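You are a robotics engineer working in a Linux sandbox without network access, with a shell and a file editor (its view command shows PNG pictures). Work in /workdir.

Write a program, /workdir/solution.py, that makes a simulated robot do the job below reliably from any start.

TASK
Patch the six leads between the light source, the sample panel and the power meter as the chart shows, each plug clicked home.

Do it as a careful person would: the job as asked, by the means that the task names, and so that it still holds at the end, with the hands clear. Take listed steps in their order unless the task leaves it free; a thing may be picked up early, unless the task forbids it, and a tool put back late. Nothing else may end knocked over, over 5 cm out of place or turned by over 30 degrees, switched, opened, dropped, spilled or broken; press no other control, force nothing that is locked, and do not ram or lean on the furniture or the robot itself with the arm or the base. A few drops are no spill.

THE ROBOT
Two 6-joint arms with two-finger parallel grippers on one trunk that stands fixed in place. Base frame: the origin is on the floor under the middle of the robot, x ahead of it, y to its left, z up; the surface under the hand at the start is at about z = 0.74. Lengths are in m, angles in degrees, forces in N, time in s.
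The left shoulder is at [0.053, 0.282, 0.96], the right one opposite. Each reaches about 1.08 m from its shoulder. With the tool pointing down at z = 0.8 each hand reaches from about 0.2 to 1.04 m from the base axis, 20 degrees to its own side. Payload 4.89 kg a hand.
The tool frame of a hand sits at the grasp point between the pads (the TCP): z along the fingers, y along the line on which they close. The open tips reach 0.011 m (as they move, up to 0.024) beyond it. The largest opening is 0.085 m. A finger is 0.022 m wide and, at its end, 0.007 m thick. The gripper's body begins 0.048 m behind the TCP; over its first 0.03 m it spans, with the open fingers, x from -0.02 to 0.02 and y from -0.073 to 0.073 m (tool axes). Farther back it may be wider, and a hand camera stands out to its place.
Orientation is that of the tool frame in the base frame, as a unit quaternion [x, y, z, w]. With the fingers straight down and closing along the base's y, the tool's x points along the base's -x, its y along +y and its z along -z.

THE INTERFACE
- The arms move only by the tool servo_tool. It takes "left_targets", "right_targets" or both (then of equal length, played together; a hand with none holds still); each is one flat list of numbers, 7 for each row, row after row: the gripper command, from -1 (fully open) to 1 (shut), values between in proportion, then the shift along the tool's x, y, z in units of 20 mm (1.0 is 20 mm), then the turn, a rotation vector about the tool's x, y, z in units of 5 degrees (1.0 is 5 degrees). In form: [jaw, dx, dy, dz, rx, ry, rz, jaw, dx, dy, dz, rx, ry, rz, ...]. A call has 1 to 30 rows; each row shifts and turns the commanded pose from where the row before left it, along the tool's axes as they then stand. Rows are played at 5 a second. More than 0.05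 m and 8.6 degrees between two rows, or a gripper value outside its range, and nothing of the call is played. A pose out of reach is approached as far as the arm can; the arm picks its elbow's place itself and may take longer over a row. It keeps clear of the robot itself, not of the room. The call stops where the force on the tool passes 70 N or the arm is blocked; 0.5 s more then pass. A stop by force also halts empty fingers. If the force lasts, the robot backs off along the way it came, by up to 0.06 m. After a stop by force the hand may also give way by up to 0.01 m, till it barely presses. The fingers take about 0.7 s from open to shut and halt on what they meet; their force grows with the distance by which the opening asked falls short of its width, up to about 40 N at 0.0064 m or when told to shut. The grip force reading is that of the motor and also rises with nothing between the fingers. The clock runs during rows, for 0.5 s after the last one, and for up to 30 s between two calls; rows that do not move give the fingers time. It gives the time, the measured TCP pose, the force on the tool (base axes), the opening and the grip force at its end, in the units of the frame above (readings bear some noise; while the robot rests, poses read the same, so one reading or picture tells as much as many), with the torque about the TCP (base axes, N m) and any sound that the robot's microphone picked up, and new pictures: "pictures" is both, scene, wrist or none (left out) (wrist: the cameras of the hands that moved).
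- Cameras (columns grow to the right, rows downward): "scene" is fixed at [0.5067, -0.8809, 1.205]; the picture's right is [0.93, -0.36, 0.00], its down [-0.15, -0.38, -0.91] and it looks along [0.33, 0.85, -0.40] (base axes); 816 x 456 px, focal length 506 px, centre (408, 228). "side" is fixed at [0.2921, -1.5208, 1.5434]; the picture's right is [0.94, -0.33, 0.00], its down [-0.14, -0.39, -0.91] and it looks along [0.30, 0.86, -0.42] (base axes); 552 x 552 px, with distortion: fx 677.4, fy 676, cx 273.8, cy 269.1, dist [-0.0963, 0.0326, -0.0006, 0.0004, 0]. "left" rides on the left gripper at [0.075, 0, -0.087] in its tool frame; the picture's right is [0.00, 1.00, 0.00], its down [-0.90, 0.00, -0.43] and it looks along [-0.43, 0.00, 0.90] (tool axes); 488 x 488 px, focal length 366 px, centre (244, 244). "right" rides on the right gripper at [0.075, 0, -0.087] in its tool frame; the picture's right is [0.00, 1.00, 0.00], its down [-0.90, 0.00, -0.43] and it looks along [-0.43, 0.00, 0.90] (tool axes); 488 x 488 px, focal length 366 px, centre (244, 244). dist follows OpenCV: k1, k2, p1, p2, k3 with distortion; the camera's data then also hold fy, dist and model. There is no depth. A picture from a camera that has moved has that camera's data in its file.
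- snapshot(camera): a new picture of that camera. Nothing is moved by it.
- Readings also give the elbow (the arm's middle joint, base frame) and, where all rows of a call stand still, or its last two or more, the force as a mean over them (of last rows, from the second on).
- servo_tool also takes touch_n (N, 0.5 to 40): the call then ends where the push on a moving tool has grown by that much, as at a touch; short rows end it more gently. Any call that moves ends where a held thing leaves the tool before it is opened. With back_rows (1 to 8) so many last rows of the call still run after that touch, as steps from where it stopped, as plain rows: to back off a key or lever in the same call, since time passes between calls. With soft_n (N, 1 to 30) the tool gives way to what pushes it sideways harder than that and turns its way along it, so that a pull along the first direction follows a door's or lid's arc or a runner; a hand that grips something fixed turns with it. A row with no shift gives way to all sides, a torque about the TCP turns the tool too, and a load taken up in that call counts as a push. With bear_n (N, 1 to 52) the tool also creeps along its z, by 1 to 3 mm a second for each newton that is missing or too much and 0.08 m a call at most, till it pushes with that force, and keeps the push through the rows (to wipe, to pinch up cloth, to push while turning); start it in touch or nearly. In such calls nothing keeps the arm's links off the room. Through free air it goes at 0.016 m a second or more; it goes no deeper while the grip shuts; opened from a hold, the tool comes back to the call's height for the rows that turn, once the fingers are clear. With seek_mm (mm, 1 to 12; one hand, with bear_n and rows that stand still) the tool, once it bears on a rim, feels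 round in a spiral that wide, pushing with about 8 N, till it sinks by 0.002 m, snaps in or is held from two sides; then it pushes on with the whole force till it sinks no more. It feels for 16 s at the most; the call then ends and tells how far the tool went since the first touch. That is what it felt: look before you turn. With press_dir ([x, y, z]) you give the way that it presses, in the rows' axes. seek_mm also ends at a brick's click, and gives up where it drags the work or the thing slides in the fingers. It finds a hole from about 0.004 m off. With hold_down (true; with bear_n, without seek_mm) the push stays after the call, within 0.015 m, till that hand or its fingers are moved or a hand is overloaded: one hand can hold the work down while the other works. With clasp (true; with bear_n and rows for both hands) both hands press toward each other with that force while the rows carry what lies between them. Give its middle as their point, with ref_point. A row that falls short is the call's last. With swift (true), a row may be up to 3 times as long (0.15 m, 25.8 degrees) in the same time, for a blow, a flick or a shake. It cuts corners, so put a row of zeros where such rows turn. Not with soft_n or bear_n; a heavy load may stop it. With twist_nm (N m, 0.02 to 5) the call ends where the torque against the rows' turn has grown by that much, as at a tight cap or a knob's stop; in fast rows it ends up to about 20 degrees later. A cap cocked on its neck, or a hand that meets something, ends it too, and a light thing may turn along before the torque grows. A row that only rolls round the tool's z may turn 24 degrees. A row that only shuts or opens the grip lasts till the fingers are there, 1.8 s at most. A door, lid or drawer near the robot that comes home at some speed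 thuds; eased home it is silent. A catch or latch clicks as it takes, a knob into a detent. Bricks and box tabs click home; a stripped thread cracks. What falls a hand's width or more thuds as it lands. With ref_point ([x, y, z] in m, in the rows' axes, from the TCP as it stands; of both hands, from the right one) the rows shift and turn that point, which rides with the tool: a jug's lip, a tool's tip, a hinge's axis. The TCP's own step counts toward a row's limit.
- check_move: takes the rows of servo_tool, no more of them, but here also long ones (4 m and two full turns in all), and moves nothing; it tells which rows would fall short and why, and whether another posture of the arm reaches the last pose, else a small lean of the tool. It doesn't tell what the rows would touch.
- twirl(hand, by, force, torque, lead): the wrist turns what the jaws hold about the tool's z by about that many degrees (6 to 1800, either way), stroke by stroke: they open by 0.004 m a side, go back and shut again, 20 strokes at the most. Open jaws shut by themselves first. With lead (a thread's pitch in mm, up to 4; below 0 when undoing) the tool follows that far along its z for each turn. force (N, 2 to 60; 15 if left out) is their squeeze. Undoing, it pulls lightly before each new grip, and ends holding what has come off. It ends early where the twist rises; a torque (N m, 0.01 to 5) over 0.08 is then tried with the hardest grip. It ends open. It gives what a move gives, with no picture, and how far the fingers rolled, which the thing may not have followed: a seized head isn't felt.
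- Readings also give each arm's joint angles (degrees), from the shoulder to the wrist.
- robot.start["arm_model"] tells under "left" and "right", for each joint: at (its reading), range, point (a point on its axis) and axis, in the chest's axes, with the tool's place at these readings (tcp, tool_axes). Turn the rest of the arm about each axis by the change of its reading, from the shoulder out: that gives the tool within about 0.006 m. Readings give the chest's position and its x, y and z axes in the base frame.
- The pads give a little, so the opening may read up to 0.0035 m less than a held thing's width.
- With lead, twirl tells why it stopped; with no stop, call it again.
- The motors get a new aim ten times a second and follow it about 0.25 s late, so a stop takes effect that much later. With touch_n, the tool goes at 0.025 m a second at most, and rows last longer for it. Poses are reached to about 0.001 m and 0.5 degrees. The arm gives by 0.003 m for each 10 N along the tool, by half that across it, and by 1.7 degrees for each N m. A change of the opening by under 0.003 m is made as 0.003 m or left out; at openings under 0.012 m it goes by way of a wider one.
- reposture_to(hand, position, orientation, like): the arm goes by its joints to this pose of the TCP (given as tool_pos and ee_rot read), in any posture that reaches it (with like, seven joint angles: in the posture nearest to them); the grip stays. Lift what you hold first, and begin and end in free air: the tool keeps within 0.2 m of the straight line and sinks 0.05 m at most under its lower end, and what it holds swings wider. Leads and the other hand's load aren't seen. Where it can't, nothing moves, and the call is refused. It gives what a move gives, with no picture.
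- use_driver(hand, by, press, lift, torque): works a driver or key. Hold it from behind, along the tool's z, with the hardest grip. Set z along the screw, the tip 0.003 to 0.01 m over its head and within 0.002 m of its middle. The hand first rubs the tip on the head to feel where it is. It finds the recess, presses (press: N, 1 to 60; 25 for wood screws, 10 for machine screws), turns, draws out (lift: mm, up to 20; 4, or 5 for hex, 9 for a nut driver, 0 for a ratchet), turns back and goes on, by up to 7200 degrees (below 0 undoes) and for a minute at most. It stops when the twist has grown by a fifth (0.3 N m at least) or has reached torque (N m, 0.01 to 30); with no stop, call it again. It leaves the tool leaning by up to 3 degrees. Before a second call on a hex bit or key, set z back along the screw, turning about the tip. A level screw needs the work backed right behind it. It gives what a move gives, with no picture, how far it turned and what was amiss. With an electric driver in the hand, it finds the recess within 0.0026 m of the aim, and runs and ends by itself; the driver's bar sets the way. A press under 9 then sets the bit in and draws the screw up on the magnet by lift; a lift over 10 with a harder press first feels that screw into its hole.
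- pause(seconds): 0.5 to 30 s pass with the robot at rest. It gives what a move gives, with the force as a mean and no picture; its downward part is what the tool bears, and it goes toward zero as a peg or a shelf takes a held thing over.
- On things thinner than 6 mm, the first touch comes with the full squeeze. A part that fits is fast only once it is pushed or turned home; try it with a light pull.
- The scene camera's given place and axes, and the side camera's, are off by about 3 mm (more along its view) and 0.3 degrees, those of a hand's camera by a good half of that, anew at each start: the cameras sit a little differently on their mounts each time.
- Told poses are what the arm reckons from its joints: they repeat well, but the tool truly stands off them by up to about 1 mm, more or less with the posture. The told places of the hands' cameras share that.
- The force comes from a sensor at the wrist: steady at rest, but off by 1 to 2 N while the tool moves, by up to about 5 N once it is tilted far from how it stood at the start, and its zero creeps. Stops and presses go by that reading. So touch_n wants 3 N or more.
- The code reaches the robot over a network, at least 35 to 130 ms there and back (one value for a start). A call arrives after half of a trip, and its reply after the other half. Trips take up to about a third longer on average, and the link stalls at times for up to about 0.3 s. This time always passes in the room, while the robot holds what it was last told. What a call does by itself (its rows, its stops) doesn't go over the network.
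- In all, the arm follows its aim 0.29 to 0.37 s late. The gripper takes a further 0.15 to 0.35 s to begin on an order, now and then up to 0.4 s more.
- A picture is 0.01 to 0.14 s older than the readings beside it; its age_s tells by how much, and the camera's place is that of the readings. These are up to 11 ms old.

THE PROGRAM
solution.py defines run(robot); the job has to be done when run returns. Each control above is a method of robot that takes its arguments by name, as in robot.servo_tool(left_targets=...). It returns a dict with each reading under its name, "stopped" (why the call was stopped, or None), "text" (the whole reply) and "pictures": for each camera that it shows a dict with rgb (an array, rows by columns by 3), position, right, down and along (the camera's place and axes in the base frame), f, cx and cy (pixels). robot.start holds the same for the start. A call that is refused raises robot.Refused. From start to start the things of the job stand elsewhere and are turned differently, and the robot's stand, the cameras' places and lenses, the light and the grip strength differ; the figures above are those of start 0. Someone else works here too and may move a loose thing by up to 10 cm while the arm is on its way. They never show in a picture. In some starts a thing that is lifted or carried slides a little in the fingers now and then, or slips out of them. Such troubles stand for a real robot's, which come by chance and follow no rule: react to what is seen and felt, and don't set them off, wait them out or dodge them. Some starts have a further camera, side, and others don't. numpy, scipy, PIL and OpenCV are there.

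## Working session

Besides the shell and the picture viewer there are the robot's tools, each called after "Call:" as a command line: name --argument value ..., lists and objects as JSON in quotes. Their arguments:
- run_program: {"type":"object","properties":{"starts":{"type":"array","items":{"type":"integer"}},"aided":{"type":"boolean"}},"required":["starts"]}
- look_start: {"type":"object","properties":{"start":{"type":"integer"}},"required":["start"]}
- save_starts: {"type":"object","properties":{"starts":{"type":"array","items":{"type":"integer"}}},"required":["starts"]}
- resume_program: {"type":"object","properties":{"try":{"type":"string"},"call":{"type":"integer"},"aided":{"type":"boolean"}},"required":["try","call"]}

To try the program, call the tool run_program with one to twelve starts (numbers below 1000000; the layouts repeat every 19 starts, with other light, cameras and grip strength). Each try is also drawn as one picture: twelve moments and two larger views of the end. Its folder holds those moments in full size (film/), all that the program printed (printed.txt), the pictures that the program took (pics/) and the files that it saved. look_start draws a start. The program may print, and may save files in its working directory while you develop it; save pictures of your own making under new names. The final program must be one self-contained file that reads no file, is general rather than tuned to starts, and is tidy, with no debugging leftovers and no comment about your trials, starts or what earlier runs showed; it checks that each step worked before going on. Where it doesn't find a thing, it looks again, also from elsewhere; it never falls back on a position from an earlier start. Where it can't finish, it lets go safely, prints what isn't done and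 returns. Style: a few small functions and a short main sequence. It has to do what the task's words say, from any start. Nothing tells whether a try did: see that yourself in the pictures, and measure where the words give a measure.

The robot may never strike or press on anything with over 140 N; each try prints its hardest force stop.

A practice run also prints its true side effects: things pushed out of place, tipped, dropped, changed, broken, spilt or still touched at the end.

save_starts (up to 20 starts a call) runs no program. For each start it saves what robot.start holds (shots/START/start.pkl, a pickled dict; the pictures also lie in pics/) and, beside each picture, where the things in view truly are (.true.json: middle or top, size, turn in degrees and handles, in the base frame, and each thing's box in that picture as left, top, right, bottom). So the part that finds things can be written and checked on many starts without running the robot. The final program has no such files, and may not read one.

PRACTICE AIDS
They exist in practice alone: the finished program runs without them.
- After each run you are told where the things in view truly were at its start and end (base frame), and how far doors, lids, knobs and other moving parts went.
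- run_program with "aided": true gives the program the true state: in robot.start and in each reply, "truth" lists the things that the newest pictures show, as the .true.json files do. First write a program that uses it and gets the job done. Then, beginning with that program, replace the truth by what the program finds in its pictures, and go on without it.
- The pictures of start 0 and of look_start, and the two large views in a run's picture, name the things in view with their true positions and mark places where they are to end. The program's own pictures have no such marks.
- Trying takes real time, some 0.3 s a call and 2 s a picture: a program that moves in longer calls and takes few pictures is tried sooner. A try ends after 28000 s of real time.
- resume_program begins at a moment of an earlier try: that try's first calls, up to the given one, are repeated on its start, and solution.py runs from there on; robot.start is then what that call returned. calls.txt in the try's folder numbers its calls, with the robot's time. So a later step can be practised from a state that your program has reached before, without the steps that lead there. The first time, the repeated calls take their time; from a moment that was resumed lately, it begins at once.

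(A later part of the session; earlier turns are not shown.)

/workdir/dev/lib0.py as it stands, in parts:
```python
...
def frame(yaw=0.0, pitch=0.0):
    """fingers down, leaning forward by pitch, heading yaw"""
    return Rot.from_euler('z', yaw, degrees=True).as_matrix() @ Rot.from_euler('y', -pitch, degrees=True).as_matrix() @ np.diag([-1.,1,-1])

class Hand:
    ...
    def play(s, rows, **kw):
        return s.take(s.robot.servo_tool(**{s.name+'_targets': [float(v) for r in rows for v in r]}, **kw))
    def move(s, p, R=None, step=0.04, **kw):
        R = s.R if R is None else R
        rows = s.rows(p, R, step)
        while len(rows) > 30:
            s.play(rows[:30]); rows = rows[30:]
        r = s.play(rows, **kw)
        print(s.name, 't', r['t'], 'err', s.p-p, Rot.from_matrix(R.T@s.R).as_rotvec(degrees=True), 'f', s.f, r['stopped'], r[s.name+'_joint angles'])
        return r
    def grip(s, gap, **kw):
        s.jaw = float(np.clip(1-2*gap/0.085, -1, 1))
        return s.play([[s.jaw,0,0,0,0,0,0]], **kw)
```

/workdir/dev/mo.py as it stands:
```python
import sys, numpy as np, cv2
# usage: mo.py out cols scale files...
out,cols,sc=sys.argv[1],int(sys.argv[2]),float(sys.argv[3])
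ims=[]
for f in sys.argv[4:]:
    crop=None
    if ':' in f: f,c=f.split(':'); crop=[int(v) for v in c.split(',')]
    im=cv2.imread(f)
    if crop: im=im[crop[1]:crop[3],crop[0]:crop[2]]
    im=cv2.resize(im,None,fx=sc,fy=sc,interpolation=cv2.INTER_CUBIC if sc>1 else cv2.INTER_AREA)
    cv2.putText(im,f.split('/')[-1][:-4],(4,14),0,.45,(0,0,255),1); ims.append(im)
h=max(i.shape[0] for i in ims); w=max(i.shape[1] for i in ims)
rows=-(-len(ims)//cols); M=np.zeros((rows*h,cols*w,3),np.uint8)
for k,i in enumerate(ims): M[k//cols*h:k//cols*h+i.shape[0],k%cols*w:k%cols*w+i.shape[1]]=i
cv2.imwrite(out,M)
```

View /workdir/dev/a.png

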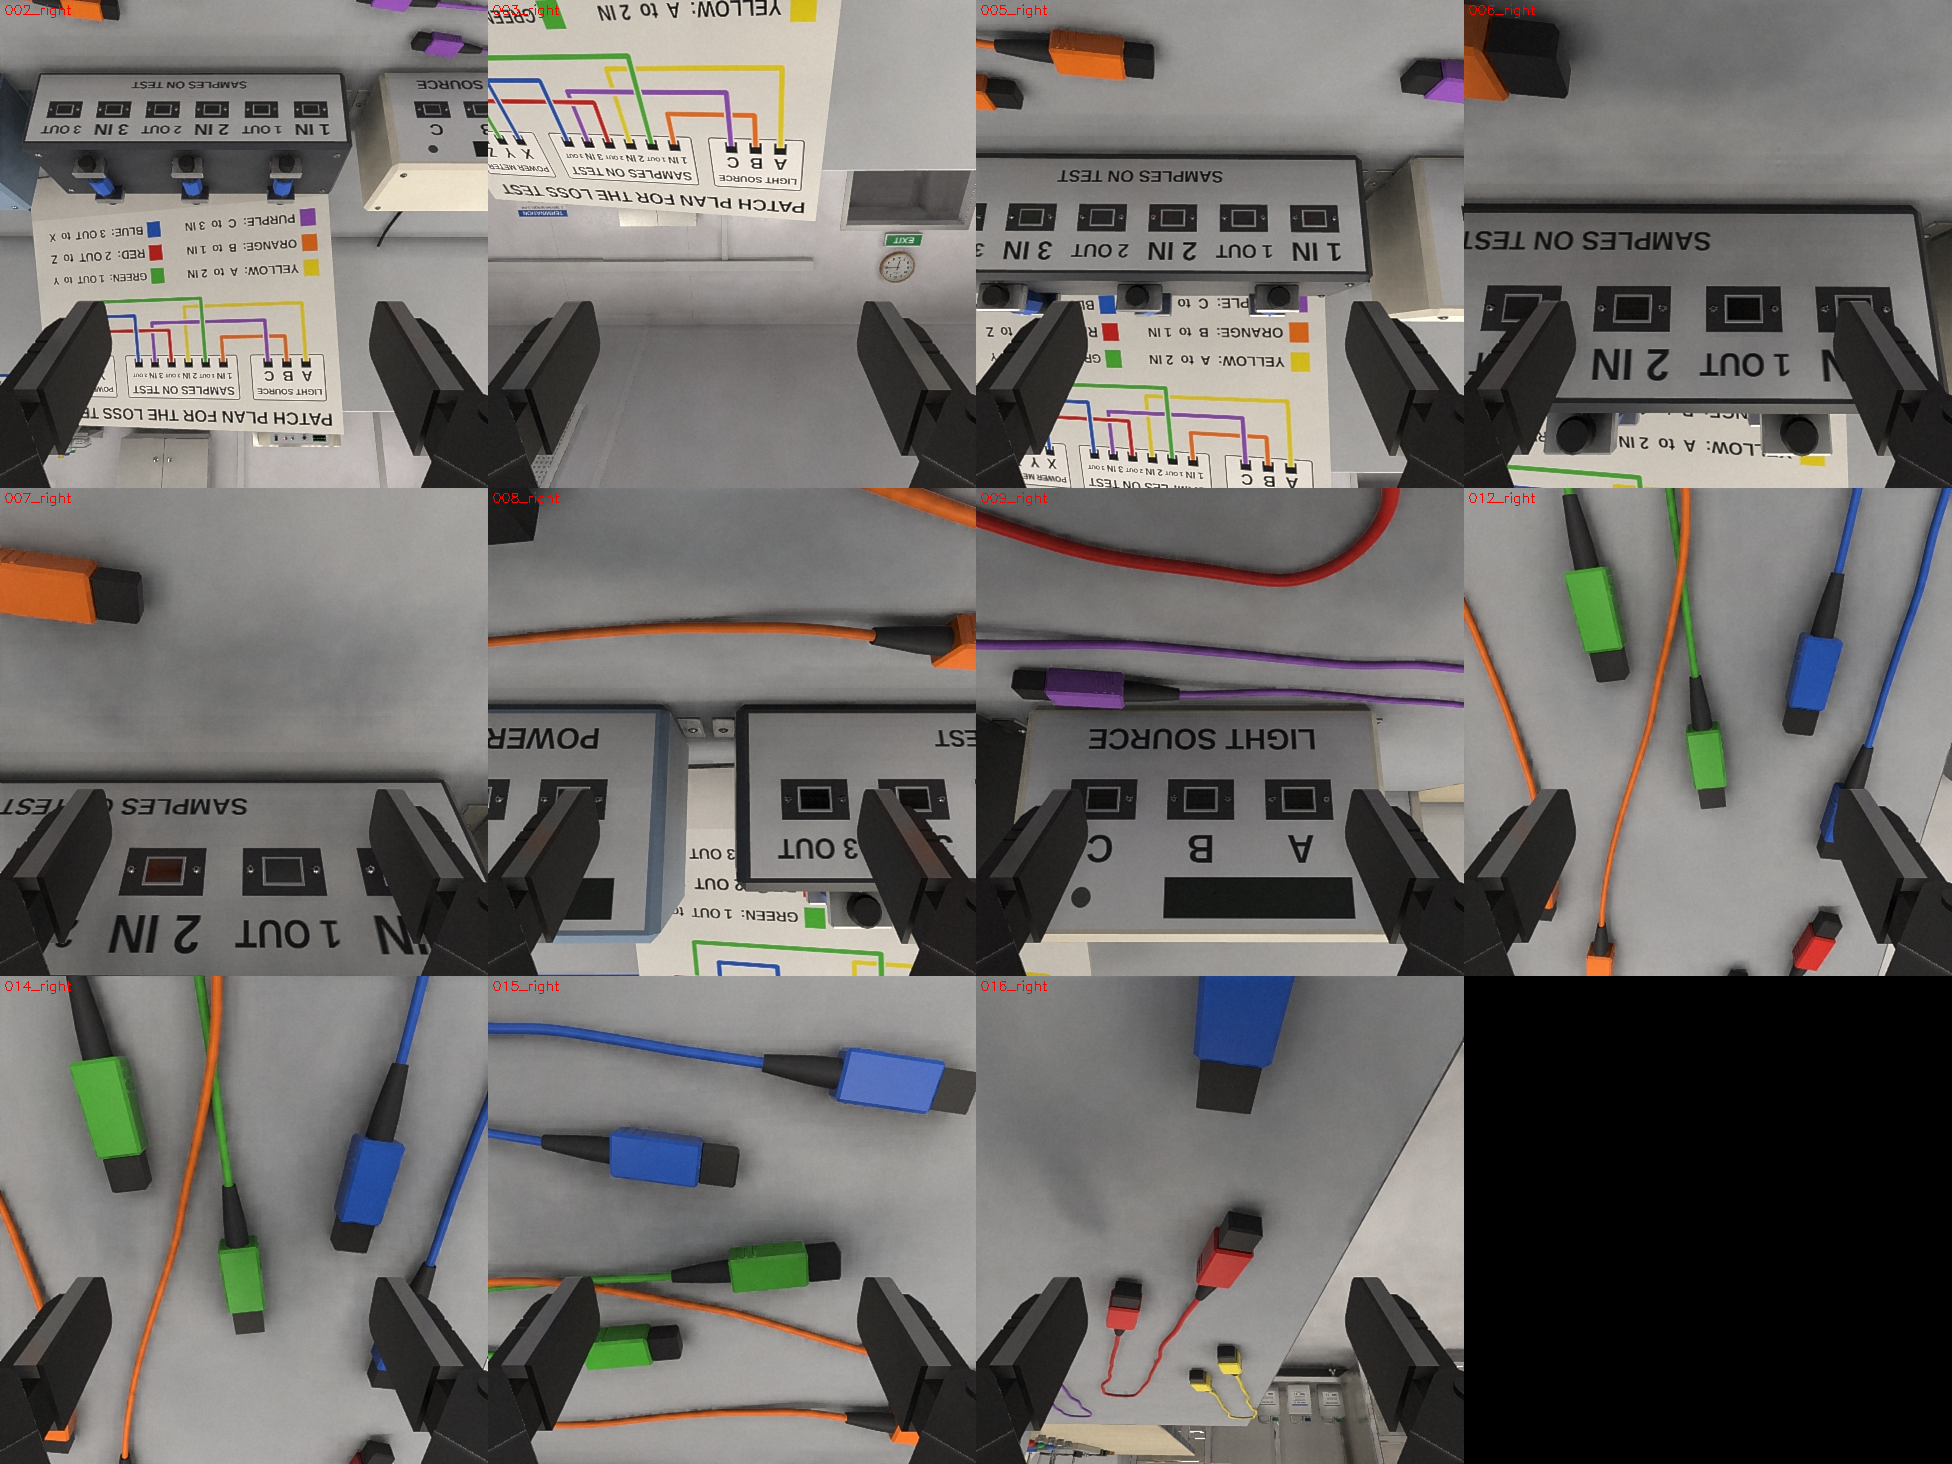

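```bash
cd /workdir; P=runs/002_start0/pics; python3 dev/mo.py dev/a.png 3 3.5 $P/006_right.png:120,260,290,370 $P/007_right.png:110,330,280,440 $P/009_right.png:180,260,350,370 $P/016_right.png:160,220,330,330 $P/009_right.png:30,150,200,260 $P/015_right.png:190,230,360,340 $P/007_right.png:0,50,170,160 $P/006_right.png:0,0,170,110 $P/008_right.png:260,260,430,370
```

```text
(no output)
```

View /workdir/dev/a.png

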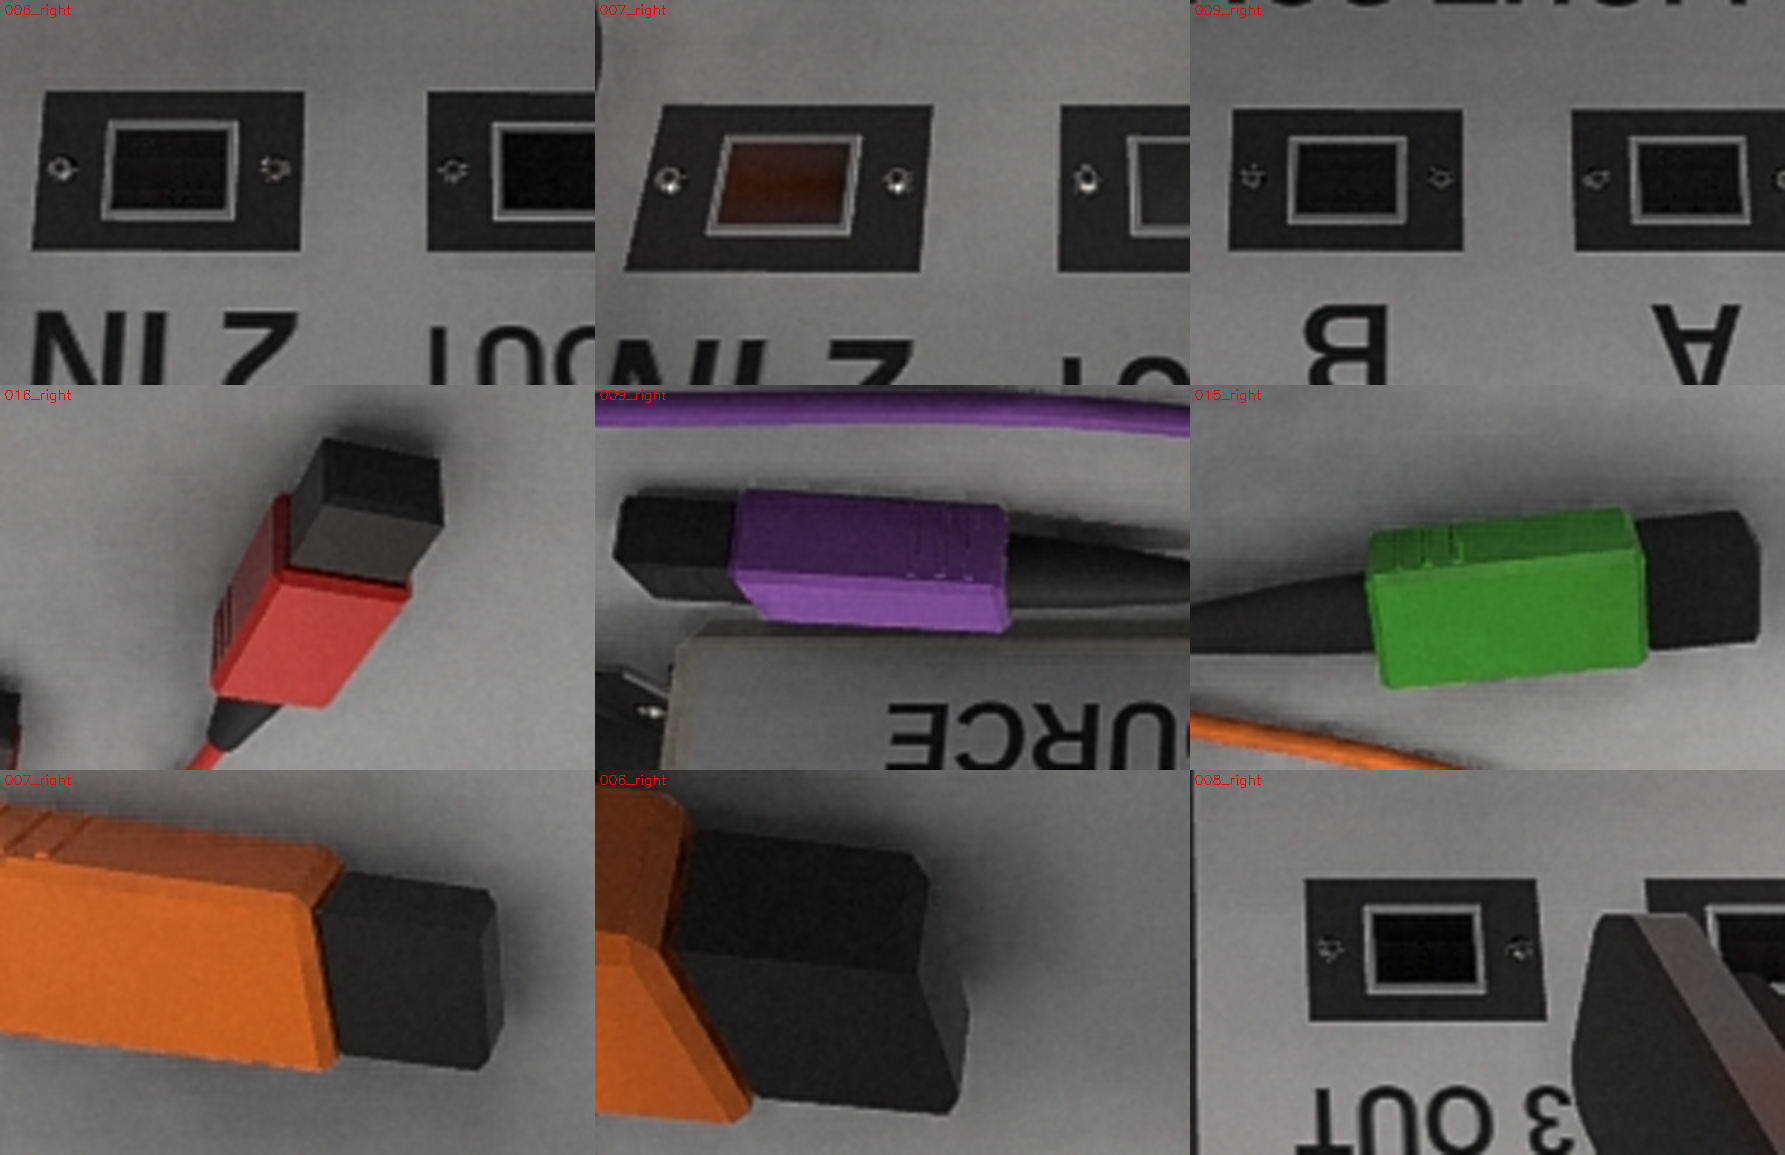

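```bash
cd /workdir; P=runs/002_start0/pics; python3 dev/mo.py dev/b.png 2 2.5 $P/005_scene.png:300,100,680,400 $P/006_scene.png:300,100,680,400
```

```text
(no output)
```

View /workdir/dev/b.png

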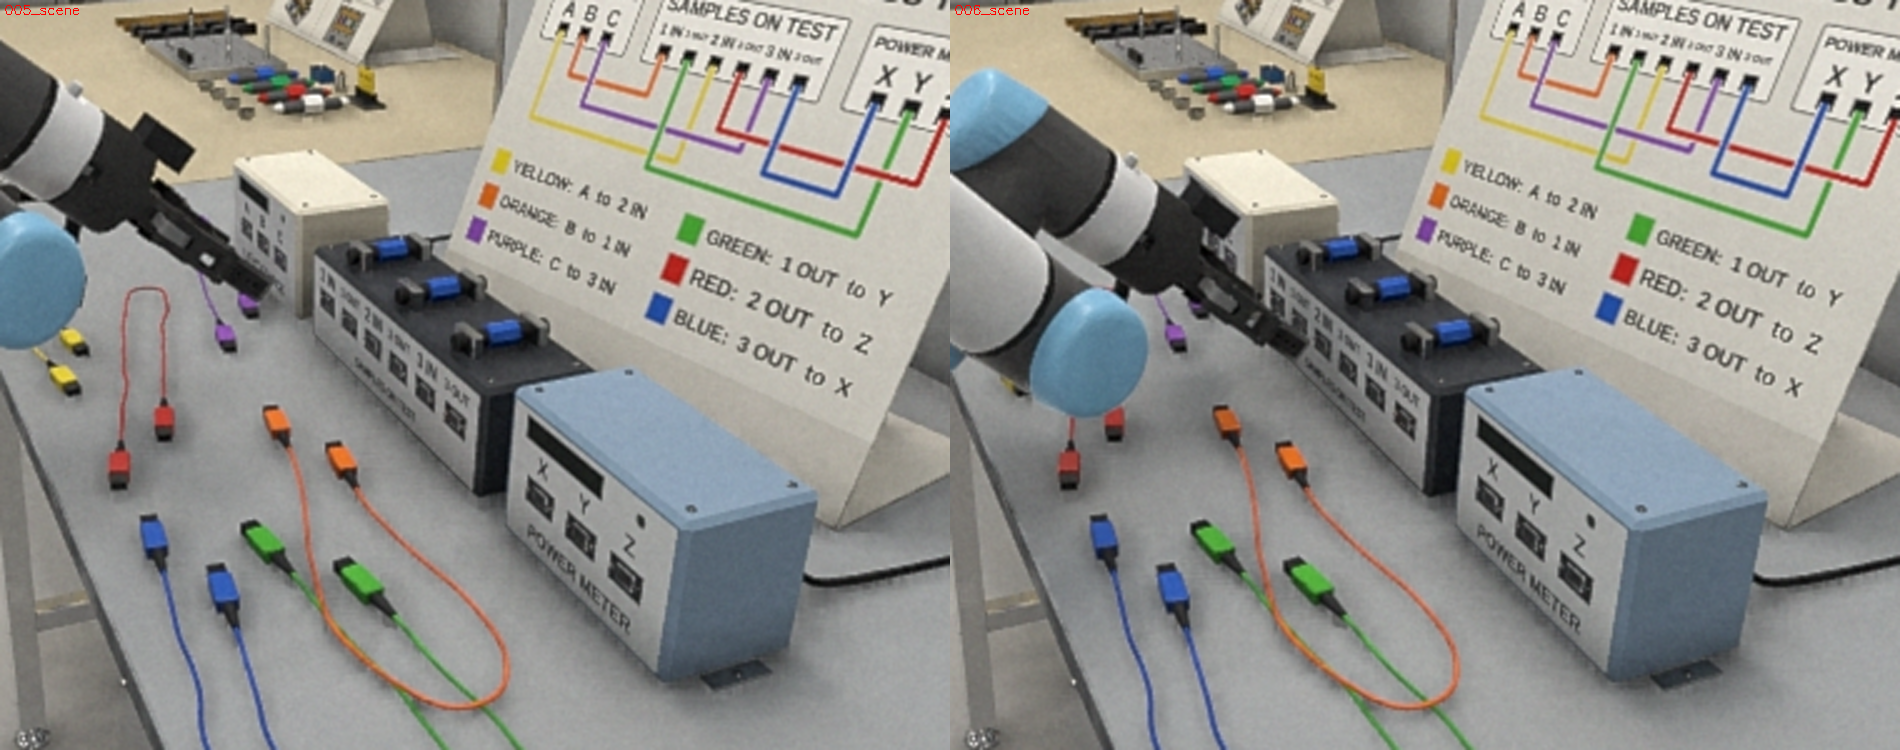

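```bash
cd /workdir; cat > dev/pic.py <<'E'
import json, numpy as np, cv2
np.set_printoptions(precision=4, suppress=True, linewidth=170)
def load(f):
    f=f[:-4] if f.endswith('.png') else f
    d=json.load(open(f+'.json')); d={k:(np.array(v) if isinstance(v,list) else v) for k,v in d.items()}
    d['rgb']=cv2.imread(f+'.png')[:,:,::-1].copy(); return d
def ray(c,uv):
    uv=np.asarray(uv,float)
    return ((uv[...,:1]+.5-c['cx'])*c['right']+(uv[...,1:]+.5-c['cy'])*c['down'])/c['f']+c['along']
def tri(obs):
    A=np.zeros((3,3));b=np.zeros(3)
    for c,uv in obs:
        d=ray(c,uv);d/=np.linalg.norm(d);M=np.eye(3)-np.outer(d,d);A+=M;b+=M@c['position']
    return np.linalg.solve(A,b)
def proj(c,P):
    q=np.asarray(P)-c['position'];z=q@c['along']
    return np.stack([q@c['right']/z*c['f']+c['cx']-.5,q@c['down']/z*c['f']+c['cy']-.5],-1)
E
cat > dev/t1.py <<'E'
import sys; sys.path.insert(0,'dev')
from pic import *
from scipy.ndimage import map_coordinates
def quads(c):
    g=cv2.cvtColor(c['rgb'],cv2.COLOR_RGB2GRAY).astype(np.float32)
    bg=cv2.morphologyEx(cv2.GaussianBlur(g,(0,0),1),cv2.MORPH_CLOSE,np.ones((61,61)))
    m=(g<0.6*bg).astype(np.uint8)
    out=[]
    for k in cv2.findContours(m,cv2.RETR_LIST,cv2.CHAIN_APPROX_NONE)[0]:
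        if cv2.contourArea(k,True)>-250: continue
        q=cv2.approxPolyDP(k,0.04*cv2.arcLength(k,True),True)[:,0].astype(float)
        if len(q)!=4 or abs(cv2.contourArea(q.astype(np.float32))/cv2.contourArea(k)-1)>.1: continue
        L=[]
        for i in range(4):
            a,b=q[i],q[(i+1)%4]; t=(b-a)/np.linalg.norm(b-a); n=np.array([-t[1],t[0]])
            P=a+np.linspace(.15,.85,20)[:,None]*(b-a); s=np.linspace(-2.5,2.5,21)
            S=P[:,None]+s[None,:,None]*n; v=map_coordinates(g,[S[...,1],S[...,0]],order=1)
            w=np.diff(v,axis=1)**2; o=(w*(s[1:]+s[:-1])/2).sum(1)/w.sum(1)
            E=P+o[:,None]*n; vx,vy,x0,y0=cv2.fitLine(E.astype(np.float32),cv2.DIST_L2,0,.01,.01).ravel()
            L.append(np.cross([x0,y0,1],[x0+vx,y0+vy,1]))
        C=np.array([np.cross(L[i-1],L[i]) for i in range(4)]);C=C[:,:2]/C[:,2:]
        C=np.roll(C,-np.argmin(C.sum(1)),0)
        out.append(C)
    return sorted(out,key=lambda q:q[:,0].mean())
if __name__=='__main__':
  D={}
  for n in (2,5,6,7,8,9):
    c=load(f'runs/002_start0/pics/{n:03d}_right'); Q=quads(c)
    for q in Q:
        d=ray(c,q.mean(0)); P=c['position']+d*(0.905-c['position'][0])/d[0]
        if abs(P[2]-0.785)<.02:
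            print(n,q.mean(0),P); D.setdefault(round(P[1]/0.036+.2),[]).append((c,q))
  for k,v in sorted(D.items()):
    if len(v)>1:
        X=np.array([tri([(c,q[i]) for c,q in v]) for i in range(4)]); print(k,len(v),X.mean(0),np.linalg.norm(X-np.roll(X,1,0),axis=1), max(np.abs(proj(c,X)-q).max() for c,q in v))
E
python3 dev/t1.py
```

```text
2 [ 64.3681 108.9093] [ 0.905  -0.2141  0.7833]
2 [113.4199 108.9629] [ 0.905  -0.1695  0.7835]
2 [162.4847 108.9012] [ 0.905  -0.1251  0.7836]
2 [211.7322 108.9041] [ 0.905  -0.0806  0.7838]
2 [261.0458 108.8945] [ 0.905  -0.0361  0.784 ]
2 [310.2833 108.9024] [0.905  0.0083 0.7842]
2 [431.8247 109.0267] [0.905  0.1175 0.7847]
2 [475.9153 108.9977] [0.905  0.157  0.7849]
5 [ 54.9416 216.6867] [ 0.905  -0.1711  0.7847]
5 [125.5534 216.7348] [ 0.905  -0.1266  0.7846]
5 [125.7526 217.1573] [ 0.905  -0.1264  0.7849]
5 [196.4582 217.4627] [ 0.905  -0.0818  0.785 ]
5 [196.6215 217.4338] [ 0.905  -0.0817  0.785 ]
5 [267.1929 217.5657] [ 0.905  -0.0371  0.785 ]
5 [267.3828 217.7308] [ 0.905  -0.037   0.7851]
5 [337.8207 218.2391] [0.905  0.0076 0.7853]
5 [337.8374 217.7876] [0.905  0.0076 0.785 ]
6 [168.0524 307.895 ] [ 0.905  -0.0823  0.7866]
6 [168.228  308.4292] [ 0.905  -0.0823  0.7868]
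6 [278.9175 307.9128] [ 0.905  -0.0373  0.7865]
6 [279.2595 308.5739] [ 0.905  -0.0371  0.7868]
7 [163.8506 383.4403] [ 0.905  -0.0822  0.7861]
7 [163.9271 381.9393] [ 0.905  -0.0822  0.7855]
7 [282.5771 381.8578] [ 0.905  -0.0372  0.7857]
7 [282.7094 383.4874] [ 0.905  -0.0372  0.7863]
7 [415.2677 413.5281] [0.905  0.0091 0.7974]
8 [  9.4254 310.9992] [ 0.905  -0.3568  0.786 ]
8 [326.4304 310.9886] [ 0.905  -0.2127  0.7866]
8 [326.5575 310.4597] [ 0.905  -0.2126  0.7863]
9 [126.1985 310.2585] [0.905  0.1129 0.7857]
9 [224.1412 310.2945] [0.905  0.1578 0.7858]
9 [224.2764 310.9914] [0.905  0.1579 0.7861]
9 [322.168  311.0971] [0.905  0.2028 0.7862]
9 [322.4736 310.9583] [0.905  0.2029 0.7861]
-6 3 [ 0.9019 -0.2128  0.7864] [0.0251 0.0141 0.0249 0.0144] 11.672192721674662
-5 2 [ 0.9016 -0.1687  0.7859] [0.0297 0.0184 0.0295 0.0179] 1.3177762915223639
-3 3 [ 0.9006 -0.1248  0.7865] [0.0262 0.0139 0.0269 0.0135] 9.584875069913181
-2 7 [ 0.8987 -0.0808  0.7877] [0.0226 0.0132 0.0232 0.013 ] 14.344363978429897
-1 7 [ 0.8995 -0.0374  0.7875] [0.0223 0.0132 0.0229 0.0132] 14.787887456588976
0 4 [0.8833 0.0018 0.7975] [0.0316 0.0228 0.0213 0.0174] 63.23179709365024
3 2 [0.9014 0.1145 0.7868] [0.0237 0.0122 0.0238 0.0117] 9.47302902993033
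5 3 [0.9044 0.1575 0.7857] [0.0215 0.0148 0.0214 0.0142] 10.780987942623284
6 2 [0.7348 0.1667 0.7982] [0. 0. 0. 0.] 18.88802503973949
```

```bash
cd /workdir; cat > dev/t2.py <<'E'
import sys; sys.path.insert(0,'dev')
from t1 import *
D={}
for n in (2,5,6,7,8,9):
    c=load(f'runs/002_start0/pics/{n:03d}_right'); Q=quads(c)
    for q in Q:
        d=ray(c,q); P=c['position']+d*(0.901-c['position'][0])/d[:,:1]
        w=np.linalg.norm(P[0]-P[3]); h=np.linalg.norm(P[0]-P[1])
        if abs(P[:,2].mean()-0.785)<.01 and max(w,h)>.024:
            D.setdefault(round(P[:,1].mean()/0.0445),[]).append((c,q))
for k,v in sorted(D.items()):
    if len(v)>1:
        X=np.array([tri([(c,q[i]) for c,q in v]) for i in range(4)]); print(k,len(v),X.mean(0),np.linalg.norm(X-np.roll(X,1,0),axis=1), max(np.abs(proj(c,X)-q).max() for c,q in v))
c=load('runs/002_start0/pics/014_right')
for nm,uv,z in [('tip',(249,357),.75),('hfront',(246,336),.751),('hrear',(239,266),.751),('boot',(229,210),.7455)]:
    d=ray(c,uv); print(nm,c['position']+d*(z-c['position'][2])/d[2])
E
python3 dev/t2.py
cat dev/lib0.py > solution.py; cat >> solution.py <<'E'

def brief(r,h='right'):
    print('   ',' | '.join(l for l in r['text'].split('\n') if not l.startswith(('left','chest','right_joint','right_elbow','right joints','right_ee'))))
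def run(robot):
    R = Hand(robot,'right'); L = Hand(robot,'left')
    r = L.move([0.55,0.45,1.05], frame())
    pit=20
    c=np.array([0.814,-0.108,0.7455]); hd=82
    u=np.array([np.cos(np.radians(hd)),np.sin(np.radians(hd)),0])
    F=frame(hd,pit)
    g=c+u*0.004
    R.jaw=1-2*0.03/0.085
    tcp=g-F[:,2]*0.016
    R.move(tcp+[0,0,0.06],F,pictures='wrist')
    R.move(tcp+[0,0,0.012],F,pictures='wrist')
    r=R.move(tcp+[0,0,-0.01],F,touch_n=4,pictures='both'); brief(r)
    print('touch',R.p)
    r=R.move(R.p+[0,0,0.002],F); brief(r)
    r=R.grip(0,pictures='both'); brief(r)
    off=R.R.T@(c+u*0.031-R.p); print('tip in tool',off)
    r=R.move(R.p+[0,0,0.07],F,pictures='both'); brief(r)
    F=frame(0,pit)
    port=np.array([0.901,0.0065,0.7868])
    r=R.move(port-F@off+[-0.04,0,0.02],F,pictures='both'); brief(r)
    r=R.move(port-F@off+[-0.01,0,0.0],F,pictures='both'); brief(r)
    r=R.move(port-F@off+[-0.003,0,0.0],F,pictures='both'); brief(r)
    for k in range(18):
        d=R.R.T@np.array([0.001,0,0])/0.02
        r=R.play([[1,*d,0,0,0]]); brief(r)
        if R.f[0]<-40: break
    r=R.play([[1,0,0,0,0,0,0]],pictures='both'); brief(r)
E
```

```text
-5 2 [ 0.9022 -0.2128  0.7861] [0.0301 0.018  0.03   0.0179] 1.351641867010926
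-4 2 [ 0.9016 -0.1687  0.7859] [0.0297 0.0184 0.0295 0.0179] 1.3177762915223639
-3 2 [ 0.9018 -0.1248  0.786 ] [0.0296 0.0176 0.0298 0.0183] 1.098324215446226
-2 4 [ 0.9009 -0.081   0.7869] [0.0295 0.0179 0.0297 0.0183] 1.6612555378071079
-1 4 [ 0.9017 -0.0371  0.7867] [0.0298 0.0183 0.0297 0.0181] 1.889171921635068
0 3 [0.8826 0.0015 0.7994] [0.0301 0.0266 0.024  0.0211] 47.91580015327935
tip [ 0.7481 -0.2239  0.75  ]
hfront [ 0.7493 -0.2353  0.751 ]
hrear [ 0.7517 -0.266   0.751 ]
boot [ 0.7549 -0.2847  0.7455]
```

Call:
run_program --starts '[0]' --aided true

```text
start 0: the program ran to its end; ended at 32 s after 29 calls; force stops 0; side effects: wl orange a is still touched; picture: runs/003_start0/film.png
truly, at the start (base frame, m): yellow test lead middle [0.669, 0.237, 0.742]; yellow test plug middle [0.682, 0.036, 0.745], turned -172.0 degrees; yellow test plug middle [0.705, 0.105, 0.745], turned -172.0 degrees; orange test lead middle [0.804, -0.302, 0.743]; orange test plug middle [0.814, -0.108, 0.745], turned -8.0 degrees; orange test plug middle [0.837, -0.177, 0.745], turned -8.0 degrees; purple test lead middle [0.878, 0.256, 0.742]; purple test plug middle [0.831, 0.064, 0.745], turned 170.0 degrees; purple test plug middle [0.874, 0.123, 0.745], turned 170.0 degrees; green test lead middle [0.789, -0.448, 0.742]; green test plug middle [0.751, -0.252, 0.745], turned 7.0 degrees; green test plug middle [0.791, -0.313, 0.745], turned 7.0 degrees; red test lead middle [0.76, 0.072, 0.742]; red test plug middle [0.69, -0.115, 0.745], turned 164.0 degrees; red test plug middle [0.739, -0.061, 0.745], turned 164.0 degrees; blue test lead middle [0.672, -0.422, 0.742]
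truly, at the end (base frame, m): yellow test lead middle [0.669, 0.237, 0.742]; yellow test plug middle [0.682, 0.036, 0.745], turned -172.0 degrees; yellow test plug middle [0.705, 0.105, 0.745], turned -172.0 degrees; orange test lead middle [0.805, -0.195, 0.751]; orange test plug middle [0.874, 0.008, 0.787], turned -91.0 degrees; orange test plug middle [0.839, -0.175, 0.745], turned 6.0 degrees; purple test lead middle [0.878, 0.256, 0.742]; purple test plug middle [0.831, 0.064, 0.745], turned 170.0 degrees; purple test plug middle [0.874, 0.123, 0.745], turned 170.0 degrees; green test lead middle [0.789, -0.448, 0.742]; green test plug middle [0.75, -0.252, 0.745], turned 6.0 degrees; green test plug middle [0.79, -0.313, 0.745], turned 7.0 degrees; red test lead middle [0.76, 0.072, 0.742]; red test plug middle [0.69, -0.115, 0.745], turned 164.0 degrees; red test plug middle [0.739, -0.061, 0.745], turned 164.0 degrees; blue test lead middle [0.672, -0.422, 0.742]
_force: 39.6
    t: 21.2 | right_tool_pos: [0.8718, 0.0076, 0.8082] | right_ft_force: [-1.5, 0.8, 0.6] | right_wrist_torque: [-0.06, -0.11, -0.02] | right_finger_gap: 0.0145 | right_finger_force: 40.1
    t: 22.1 | right_tool_pos: [0.8718, 0.0076, 0.8082] | right_ft_force: [-4.7, 1.0, 1.1] | right_wrist_torque: [-0.06, -0.1, -0.03] | right_finger_gap: 0.0145 | right_finger_force: 39.9
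    t: 22.9 | right_tool_pos: [0.872, 0.0077, 0.8083] | right_ft_force: [-8.5, -0.9, 2.1] | right_wrist_torque: [-0.09, 0.01, -0.09] | right_finger_gap: 0.0145 | right_finger_force: 39.7
    t: 23.8 | right_tool_pos: [0.872, 0.0077, 0.8084] | right_ft_force: [-10.2, -0.8, 1.9] | right_wrist_torque: [-0.08, 0.15, -0.1] | right_finger_gap: 0.0145 | right_finger_force: 39.7
    t: 24.7 | right_tool_pos: [0.8721, 0.0077, 0.8085] | right_ft_force: [-13.3, -0.3, 2.4] | right_wrist_torque: [-0.12, 0.12, -0.11] | right_finger_gap: 0.0145 | right_finger_force: 39.9
    t: 25.5 | right_tool_pos: [0.8721, 0.0077, 0.8085] | right_ft_force: [-13.4, -0.3, 2.4] | right_wrist_torque: [-0.12, 0.14, -0.12] | right_finger_gap: 0.0145 | right_finger_force: 39.7
    t: 26.4 | right_tool_pos: [0.8722, 0.0079, 0.8086] | right_ft_force: [-18.2, -2.1, 2.8] | right_wrist_torque: [-0.17, 0.18, -0.2] | right_finger_gap: 0.0145 | right_finger_force: 39.2
    t: 27.3 | right_tool_pos: [0.8723, 0.0079, 0.8087] | right_ft_force: [-20.8, -2.3, 2.7] | right_wrist_torque: [-0.14, 0.29, -0.21] | right_finger_gap: 0.0145 | right_finger_force: 39.9
    t: 28.1 | right_tool_pos: [0.8729, 0.0078, 0.8091] | right_ft_force: [-23.2, -2.0, 3.2] | right_wrist_torque: [-0.15, 0.4, -0.21] | right_finger_gap: 0.0145 | right_finger_force: 40.1
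    t: 29.0 | right_tool_pos: [0.873, 0.0078, 0.8092] | right_ft_force: [-26.1, -1.7, 3.5] | right_wrist_torque: [-0.15, 0.42, -0.23] | right_finger_gap: 0.0145 | right_finger_force: 39.2
    t: 29.9 | right_tool_pos: [0.8731, 0.0079, 0.8092] | right_ft_force: [-30.2, -4.0, 3.9] | right_wrist_torque: [-0.19, 0.53, -0.32] | right_finger_gap: 0.0145 | right_finger_force: 39.6
    t: 30.7 | right_tool_pos: [0.8731, 0.0079, 0.8092] | right_ft_force: [-34.7, -4.4, 4.1] | right_wrist_torque: [-0.16, 0.47, -0.33] | right_finger_gap: 0.0145 | right_finger_force: 40.0
    t: 31.6 | right_tool_pos: [0.8731, 0.008, 0.8091] | right_ft_force: [-31.7, -2.9, 2.8] | right_mean force: [-33.38, -3.69, 3.74] | right_wrist_torque: [-0.2, 0.55, -0.32] | right_finger_gap: 0.0145 | right_finger_force: 39.7
```

```bash
cd /workdir; cut -c1-260 runs/003_start0/printed.txt | sed 's/right_//g' | head -42; ls runs/003_start0/pics; python3 dev/mo.py dev/a.png 4 1 runs/003_start0/pics/0{0[1-9],[1-9]*}_right.png
```

```text
left t 1.7 err [-0.0011  0.0008 -0.0003] [ 0.2292 -0.1146  0.    ] f [ 0.3 -0.4  0.3] None [-19.6, -1.3, 0.0, 105.1, 103.8, 89.7, -19.6]
right t 4.6 err [ 0.0003  0.0007 -0.    ] [-0.2605  0.1034 -0.0524] f [-1.7  1.6 -1.9] None [7.3, 50.1, 0.0, 69.4, 124.8, 70.8, -74.0]
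right t 5.6 err [ 0.0005 -0.0002  0.0002] [0.2882 0.0609 0.267 ] f [-1.1  1.4 -2. ] None [7.2, 53.6, 0.0, 70.9, 130.2, 70.9, -73.5]
right t 7.0 err [ 0.0001 -0.0004  0.015 ] [0.2602 0.0589 0.1078] f [-1.7  1.  -1.4] stopped in row 1 (right hand): the force on the tool changed by as much as was asked; the commanded pose now lies on the row's line, as far along as the tool got [7.2, 54.1, 0.
    t: 7.0 | tool_pos: [0.8139, -0.1099, 0.7655] | ft_force: [-1.7, 1.0, -1.4] | wrist_torque: [-0.05, -0.25, -0.11] | finger_gap: 0.0297 | finger_force: 0.1 | stopped in row 1 (right hand): the force on the tool changed by as muc
touch [ 0.8139 -0.1099  0.7655]
right t 7.8 err [-0.0004  0.0004  0.    ] [-0.3847 -0.1317 -0.1945] f [-1.1  1.3 -2.4] None [7.1, 54.1, 0.0, 70.6, 129.8, 70.6, -74.3]
    t: 7.8 | tool_pos: [0.8135, -0.1095, 0.7675] | ft_force: [-1.1, 1.3, -2.4] | wrist_torque: [-0.05, -0.17, -0.07] | finger_gap: 0.0297 | finger_force: 0.1
    t: 9.3 | tool_pos: [0.8136, -0.1095, 0.7675] | ft_force: [-1.5, 1.3, -2.5] | mean force: [-1.34, 1.05, -2.44] | wrist_torque: [-0.03, -0.21, -0.09] | finger_gap: 0.0145 | finger_force: 39.3
tip in tool [-0.023  -0.0005  0.0319]
right t 10.4 err [ 0.     -0.0001 -0.0009] [0.1991 0.1591 0.1948] f [-1.3  1.2 -2.8] None [7.2, 48.7, 0.0, 69.5, 123.8, 70.9, -73.7]
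    t: 10.4 | tool_pos: [0.8136, -0.1096, 0.8366] | ft_force: [-1.3, 1.2, -2.8] | wrist_torque: [-0.03, -0.21, -0.09] | finger_gap: 0.0145 | finger_force: 39.6
right t 13.3 err [-0.0006 -0.0006  0.0006] [-0.1327 -0.0359 -0.0929] f [-1.   0.   0.3] None [22.3, 55.5, 0.0, 61.1, 135.3, 97.4, 21.0]
    t: 13.3 | tool_pos: [0.8279, 0.0064, 0.8295] | ft_force: [-1.0, 0.0, 0.3] | wrist_torque: [0.02, -0.12, 0.02] | finger_gap: 0.0145 | finger_force: 40.2
right t 14.2 err [-0.      0.      0.0007] [-0.2455 -0.0359 -0.073 ] f [-1.5  0.4  0. ] None [21.5, 60.8, 0.0, 53.7, 133.3, 97.0, 20.2]
    t: 14.2 | tool_pos: [0.8585, 0.007, 0.8096] | ft_force: [-1.5, 0.4, 0.0] | wrist_torque: [-0.03, -0.2, -0.01] | finger_gap: 0.0145 | finger_force: 39.6
right t 15.1 err [-0.0002 -0.0004 -0.0005] [0.4912 0.077  0.1461] f [-1.4  0.2  0.1] None [21.5, 62.0, 0.0, 51.4, 131.8, 97.6, 20.5]
    t: 15.1 | tool_pos: [0.8653, 0.0066, 0.8084] | ft_force: [-1.4, 0.2, 0.1] | wrist_torque: [-0.02, -0.17, -0.01] | finger_gap: 0.0145 | finger_force: 39.5
    t: 16.0 | tool_pos: [0.8667, 0.0074, 0.8083] | ft_force: [-1.2, 0.5, 0.3] | wrist_torque: [-0.07, -0.13, -0.01] | finger_gap: 0.0145 | finger_force: 40.1
    t: 16.9 | tool_pos: [0.8677, 0.0069, 0.8082] | ft_force: [-1.2, 0.1, 0.1] | wrist_torque: [-0.01, -0.16, 0.01] | finger_gap: 0.0145 | finger_force: 39.7
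    t: 17.7 | tool_pos: [0.869, 0.0077, 0.8081] | ft_force: [-1.3, 0.3, 0.6] | wrist_torque: [-0.04, -0.15, 0.0] | finger_gap: 0.0145 | finger_force: 39.7
    t: 18.6 | tool_pos: [0.869, 0.0078, 0.8085] | ft_force: [-1.6, 0.3, 0.3] | wrist_torque: [-0.03, -0.19, 0.0] | finger_gap: 0.0145 | finger_force: 40.0
    t: 19.5 | tool_pos: [0.8699, 0.0072, 0.8081] | ft_force: [-1.6, 0.4, 0.2] | wrist_torque: [-0.04, -0.2, 0.0] | finger_gap: 0.0145 | finger_force: 39.8
    t: 20.3 | tool_pos: [0.8716, 0.0079, 0.8082] | ft_force: [-1.0, 0.2, 0.6] | wrist_torque: [-0.01, -0.11, 0.0] | finger_gap: 0.0145 | finger_force: 39.6
    t: 21.2 | tool_pos: [0.8718, 0.0076, 0.8082] | ft_force: [-1.5, 0.8, 0.6] | wrist_torque: [-0.06, -0.11, -0.02] | finger_gap: 0.0145 | finger_force: 40.1
    t: 22.1 | tool_pos: [0.8718, 0.0076, 0.8082] | ft_force: [-4.7, 1.0, 1.1] | wrist_torque: [-0.06, -0.1, -0.03] | finger_gap: 0.0145 | finger_force: 39.9
    t: 22.9 | tool_pos: [0.872, 0.0077, 0.8083] | ft_force: [-8.5, -0.9, 2.1] | wrist_torque: [-0.09, 0.01, -0.09] | finger_gap: 0.0145 | finger_force: 39.7
    t: 23.8 | tool_pos: [0.872, 0.0077, 0.8084] | ft_force: [-10.2, -0.8, 1.9] | wrist_torque: [-0.08, 0.15, -0.1] | finger_gap: 0.0145 | finger_force: 39.7
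    t: 24.7 | tool_pos: [0.8721, 0.0077, 0.8085] | ft_force: [-13.3, -0.3, 2.4] | wrist_torque: [-0.12, 0.12, -0.11] | finger_gap: 0.0145 | finger_force: 39.9
    t: 25.5 | tool_pos: [0.8721, 0.0077, 0.8085] | ft_force: [-13.4, -0.3, 2.4] | wrist_torque: [-0.12, 0.14, -0.12] | finger_gap: 0.0145 | finger_force: 39.7
    t: 26.4 | tool_pos: [0.8722, 0.0079, 0.8086] | ft_force: [-18.2, -2.1, 2.8] | wrist_torque: [-0.17, 0.18, -0.2] | finger_gap: 0.0145 | finger_force: 39.2
    t: 27.3 | tool_pos: [0.8723, 0.0079, 0.8087] | ft_force: [-20.8, -2.3, 2.7] | wrist_torque: [-0.14, 0.29, -0.21] | finger_gap: 0.0145 | finger_force: 39.9
    t: 28.1 | tool_pos: [0.8729, 0.0078, 0.8091] | ft_force: [-23.2, -2.0, 3.2] | wrist_torque: [-0.15, 0.4, -0.21] | finger_gap: 0.0145 | finger_force: 40.1
    t: 29.0 | tool_pos: [0.873, 0.0078, 0.8092] | ft_force: [-26.1, -1.7, 3.5] | wrist_torque: [-0.15, 0.42, -0.23] | finger_gap: 0.0145 | finger_force: 39.2
    t: 29.9 | tool_pos: [0.8731, 0.0079, 0.8092] | ft_force: [-30.2, -4.0, 3.9] | wrist_torque: [-0.19, 0.53, -0.32] | finger_gap: 0.0145 | finger_force: 39.6
    t: 30.7 | tool_pos: [0.8731, 0.0079, 0.8092] | ft_force: [-34.7, -4.4, 4.1] | wrist_torque: [-0.16, 0.47, -0.33] | finger_gap: 0.0145 | finger_force: 40.0
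    t: 31.6 | tool_pos: [0.8731, 0.008, 0.8091] | ft_force: [-31.7, -2.9, 2.8] | mean force: [-33.38, -3.69, 3.74] | wrist_torque: [-0.2, 0.55, -0.32] | finger_gap: 0.0145 | finger_force: 39.7
000_left.json
000_left.png
000_right.json
000_right.png
000_scene.json
000_scene.png
000_side.json
000_side.png
002_right.json
002_right.png
003_right.json
003_right.png
005_right.json
005_right.png
005_scene.json
005_scene.png
007_right.json
007_right.png
007_scene.json
007_scene.png
008_right.json
008_right.png
008_scene.json
008_scene.png
009_right.json
009_right.png
009_scene.json
009_scene.png
010_right.json
010_right.png
010_scene.json
010_scene.png
011_right.json
011_right.png
011_scene.json
011_scene.png
033_right.json
033_right.png
033_scene.json
033_scene.png
```

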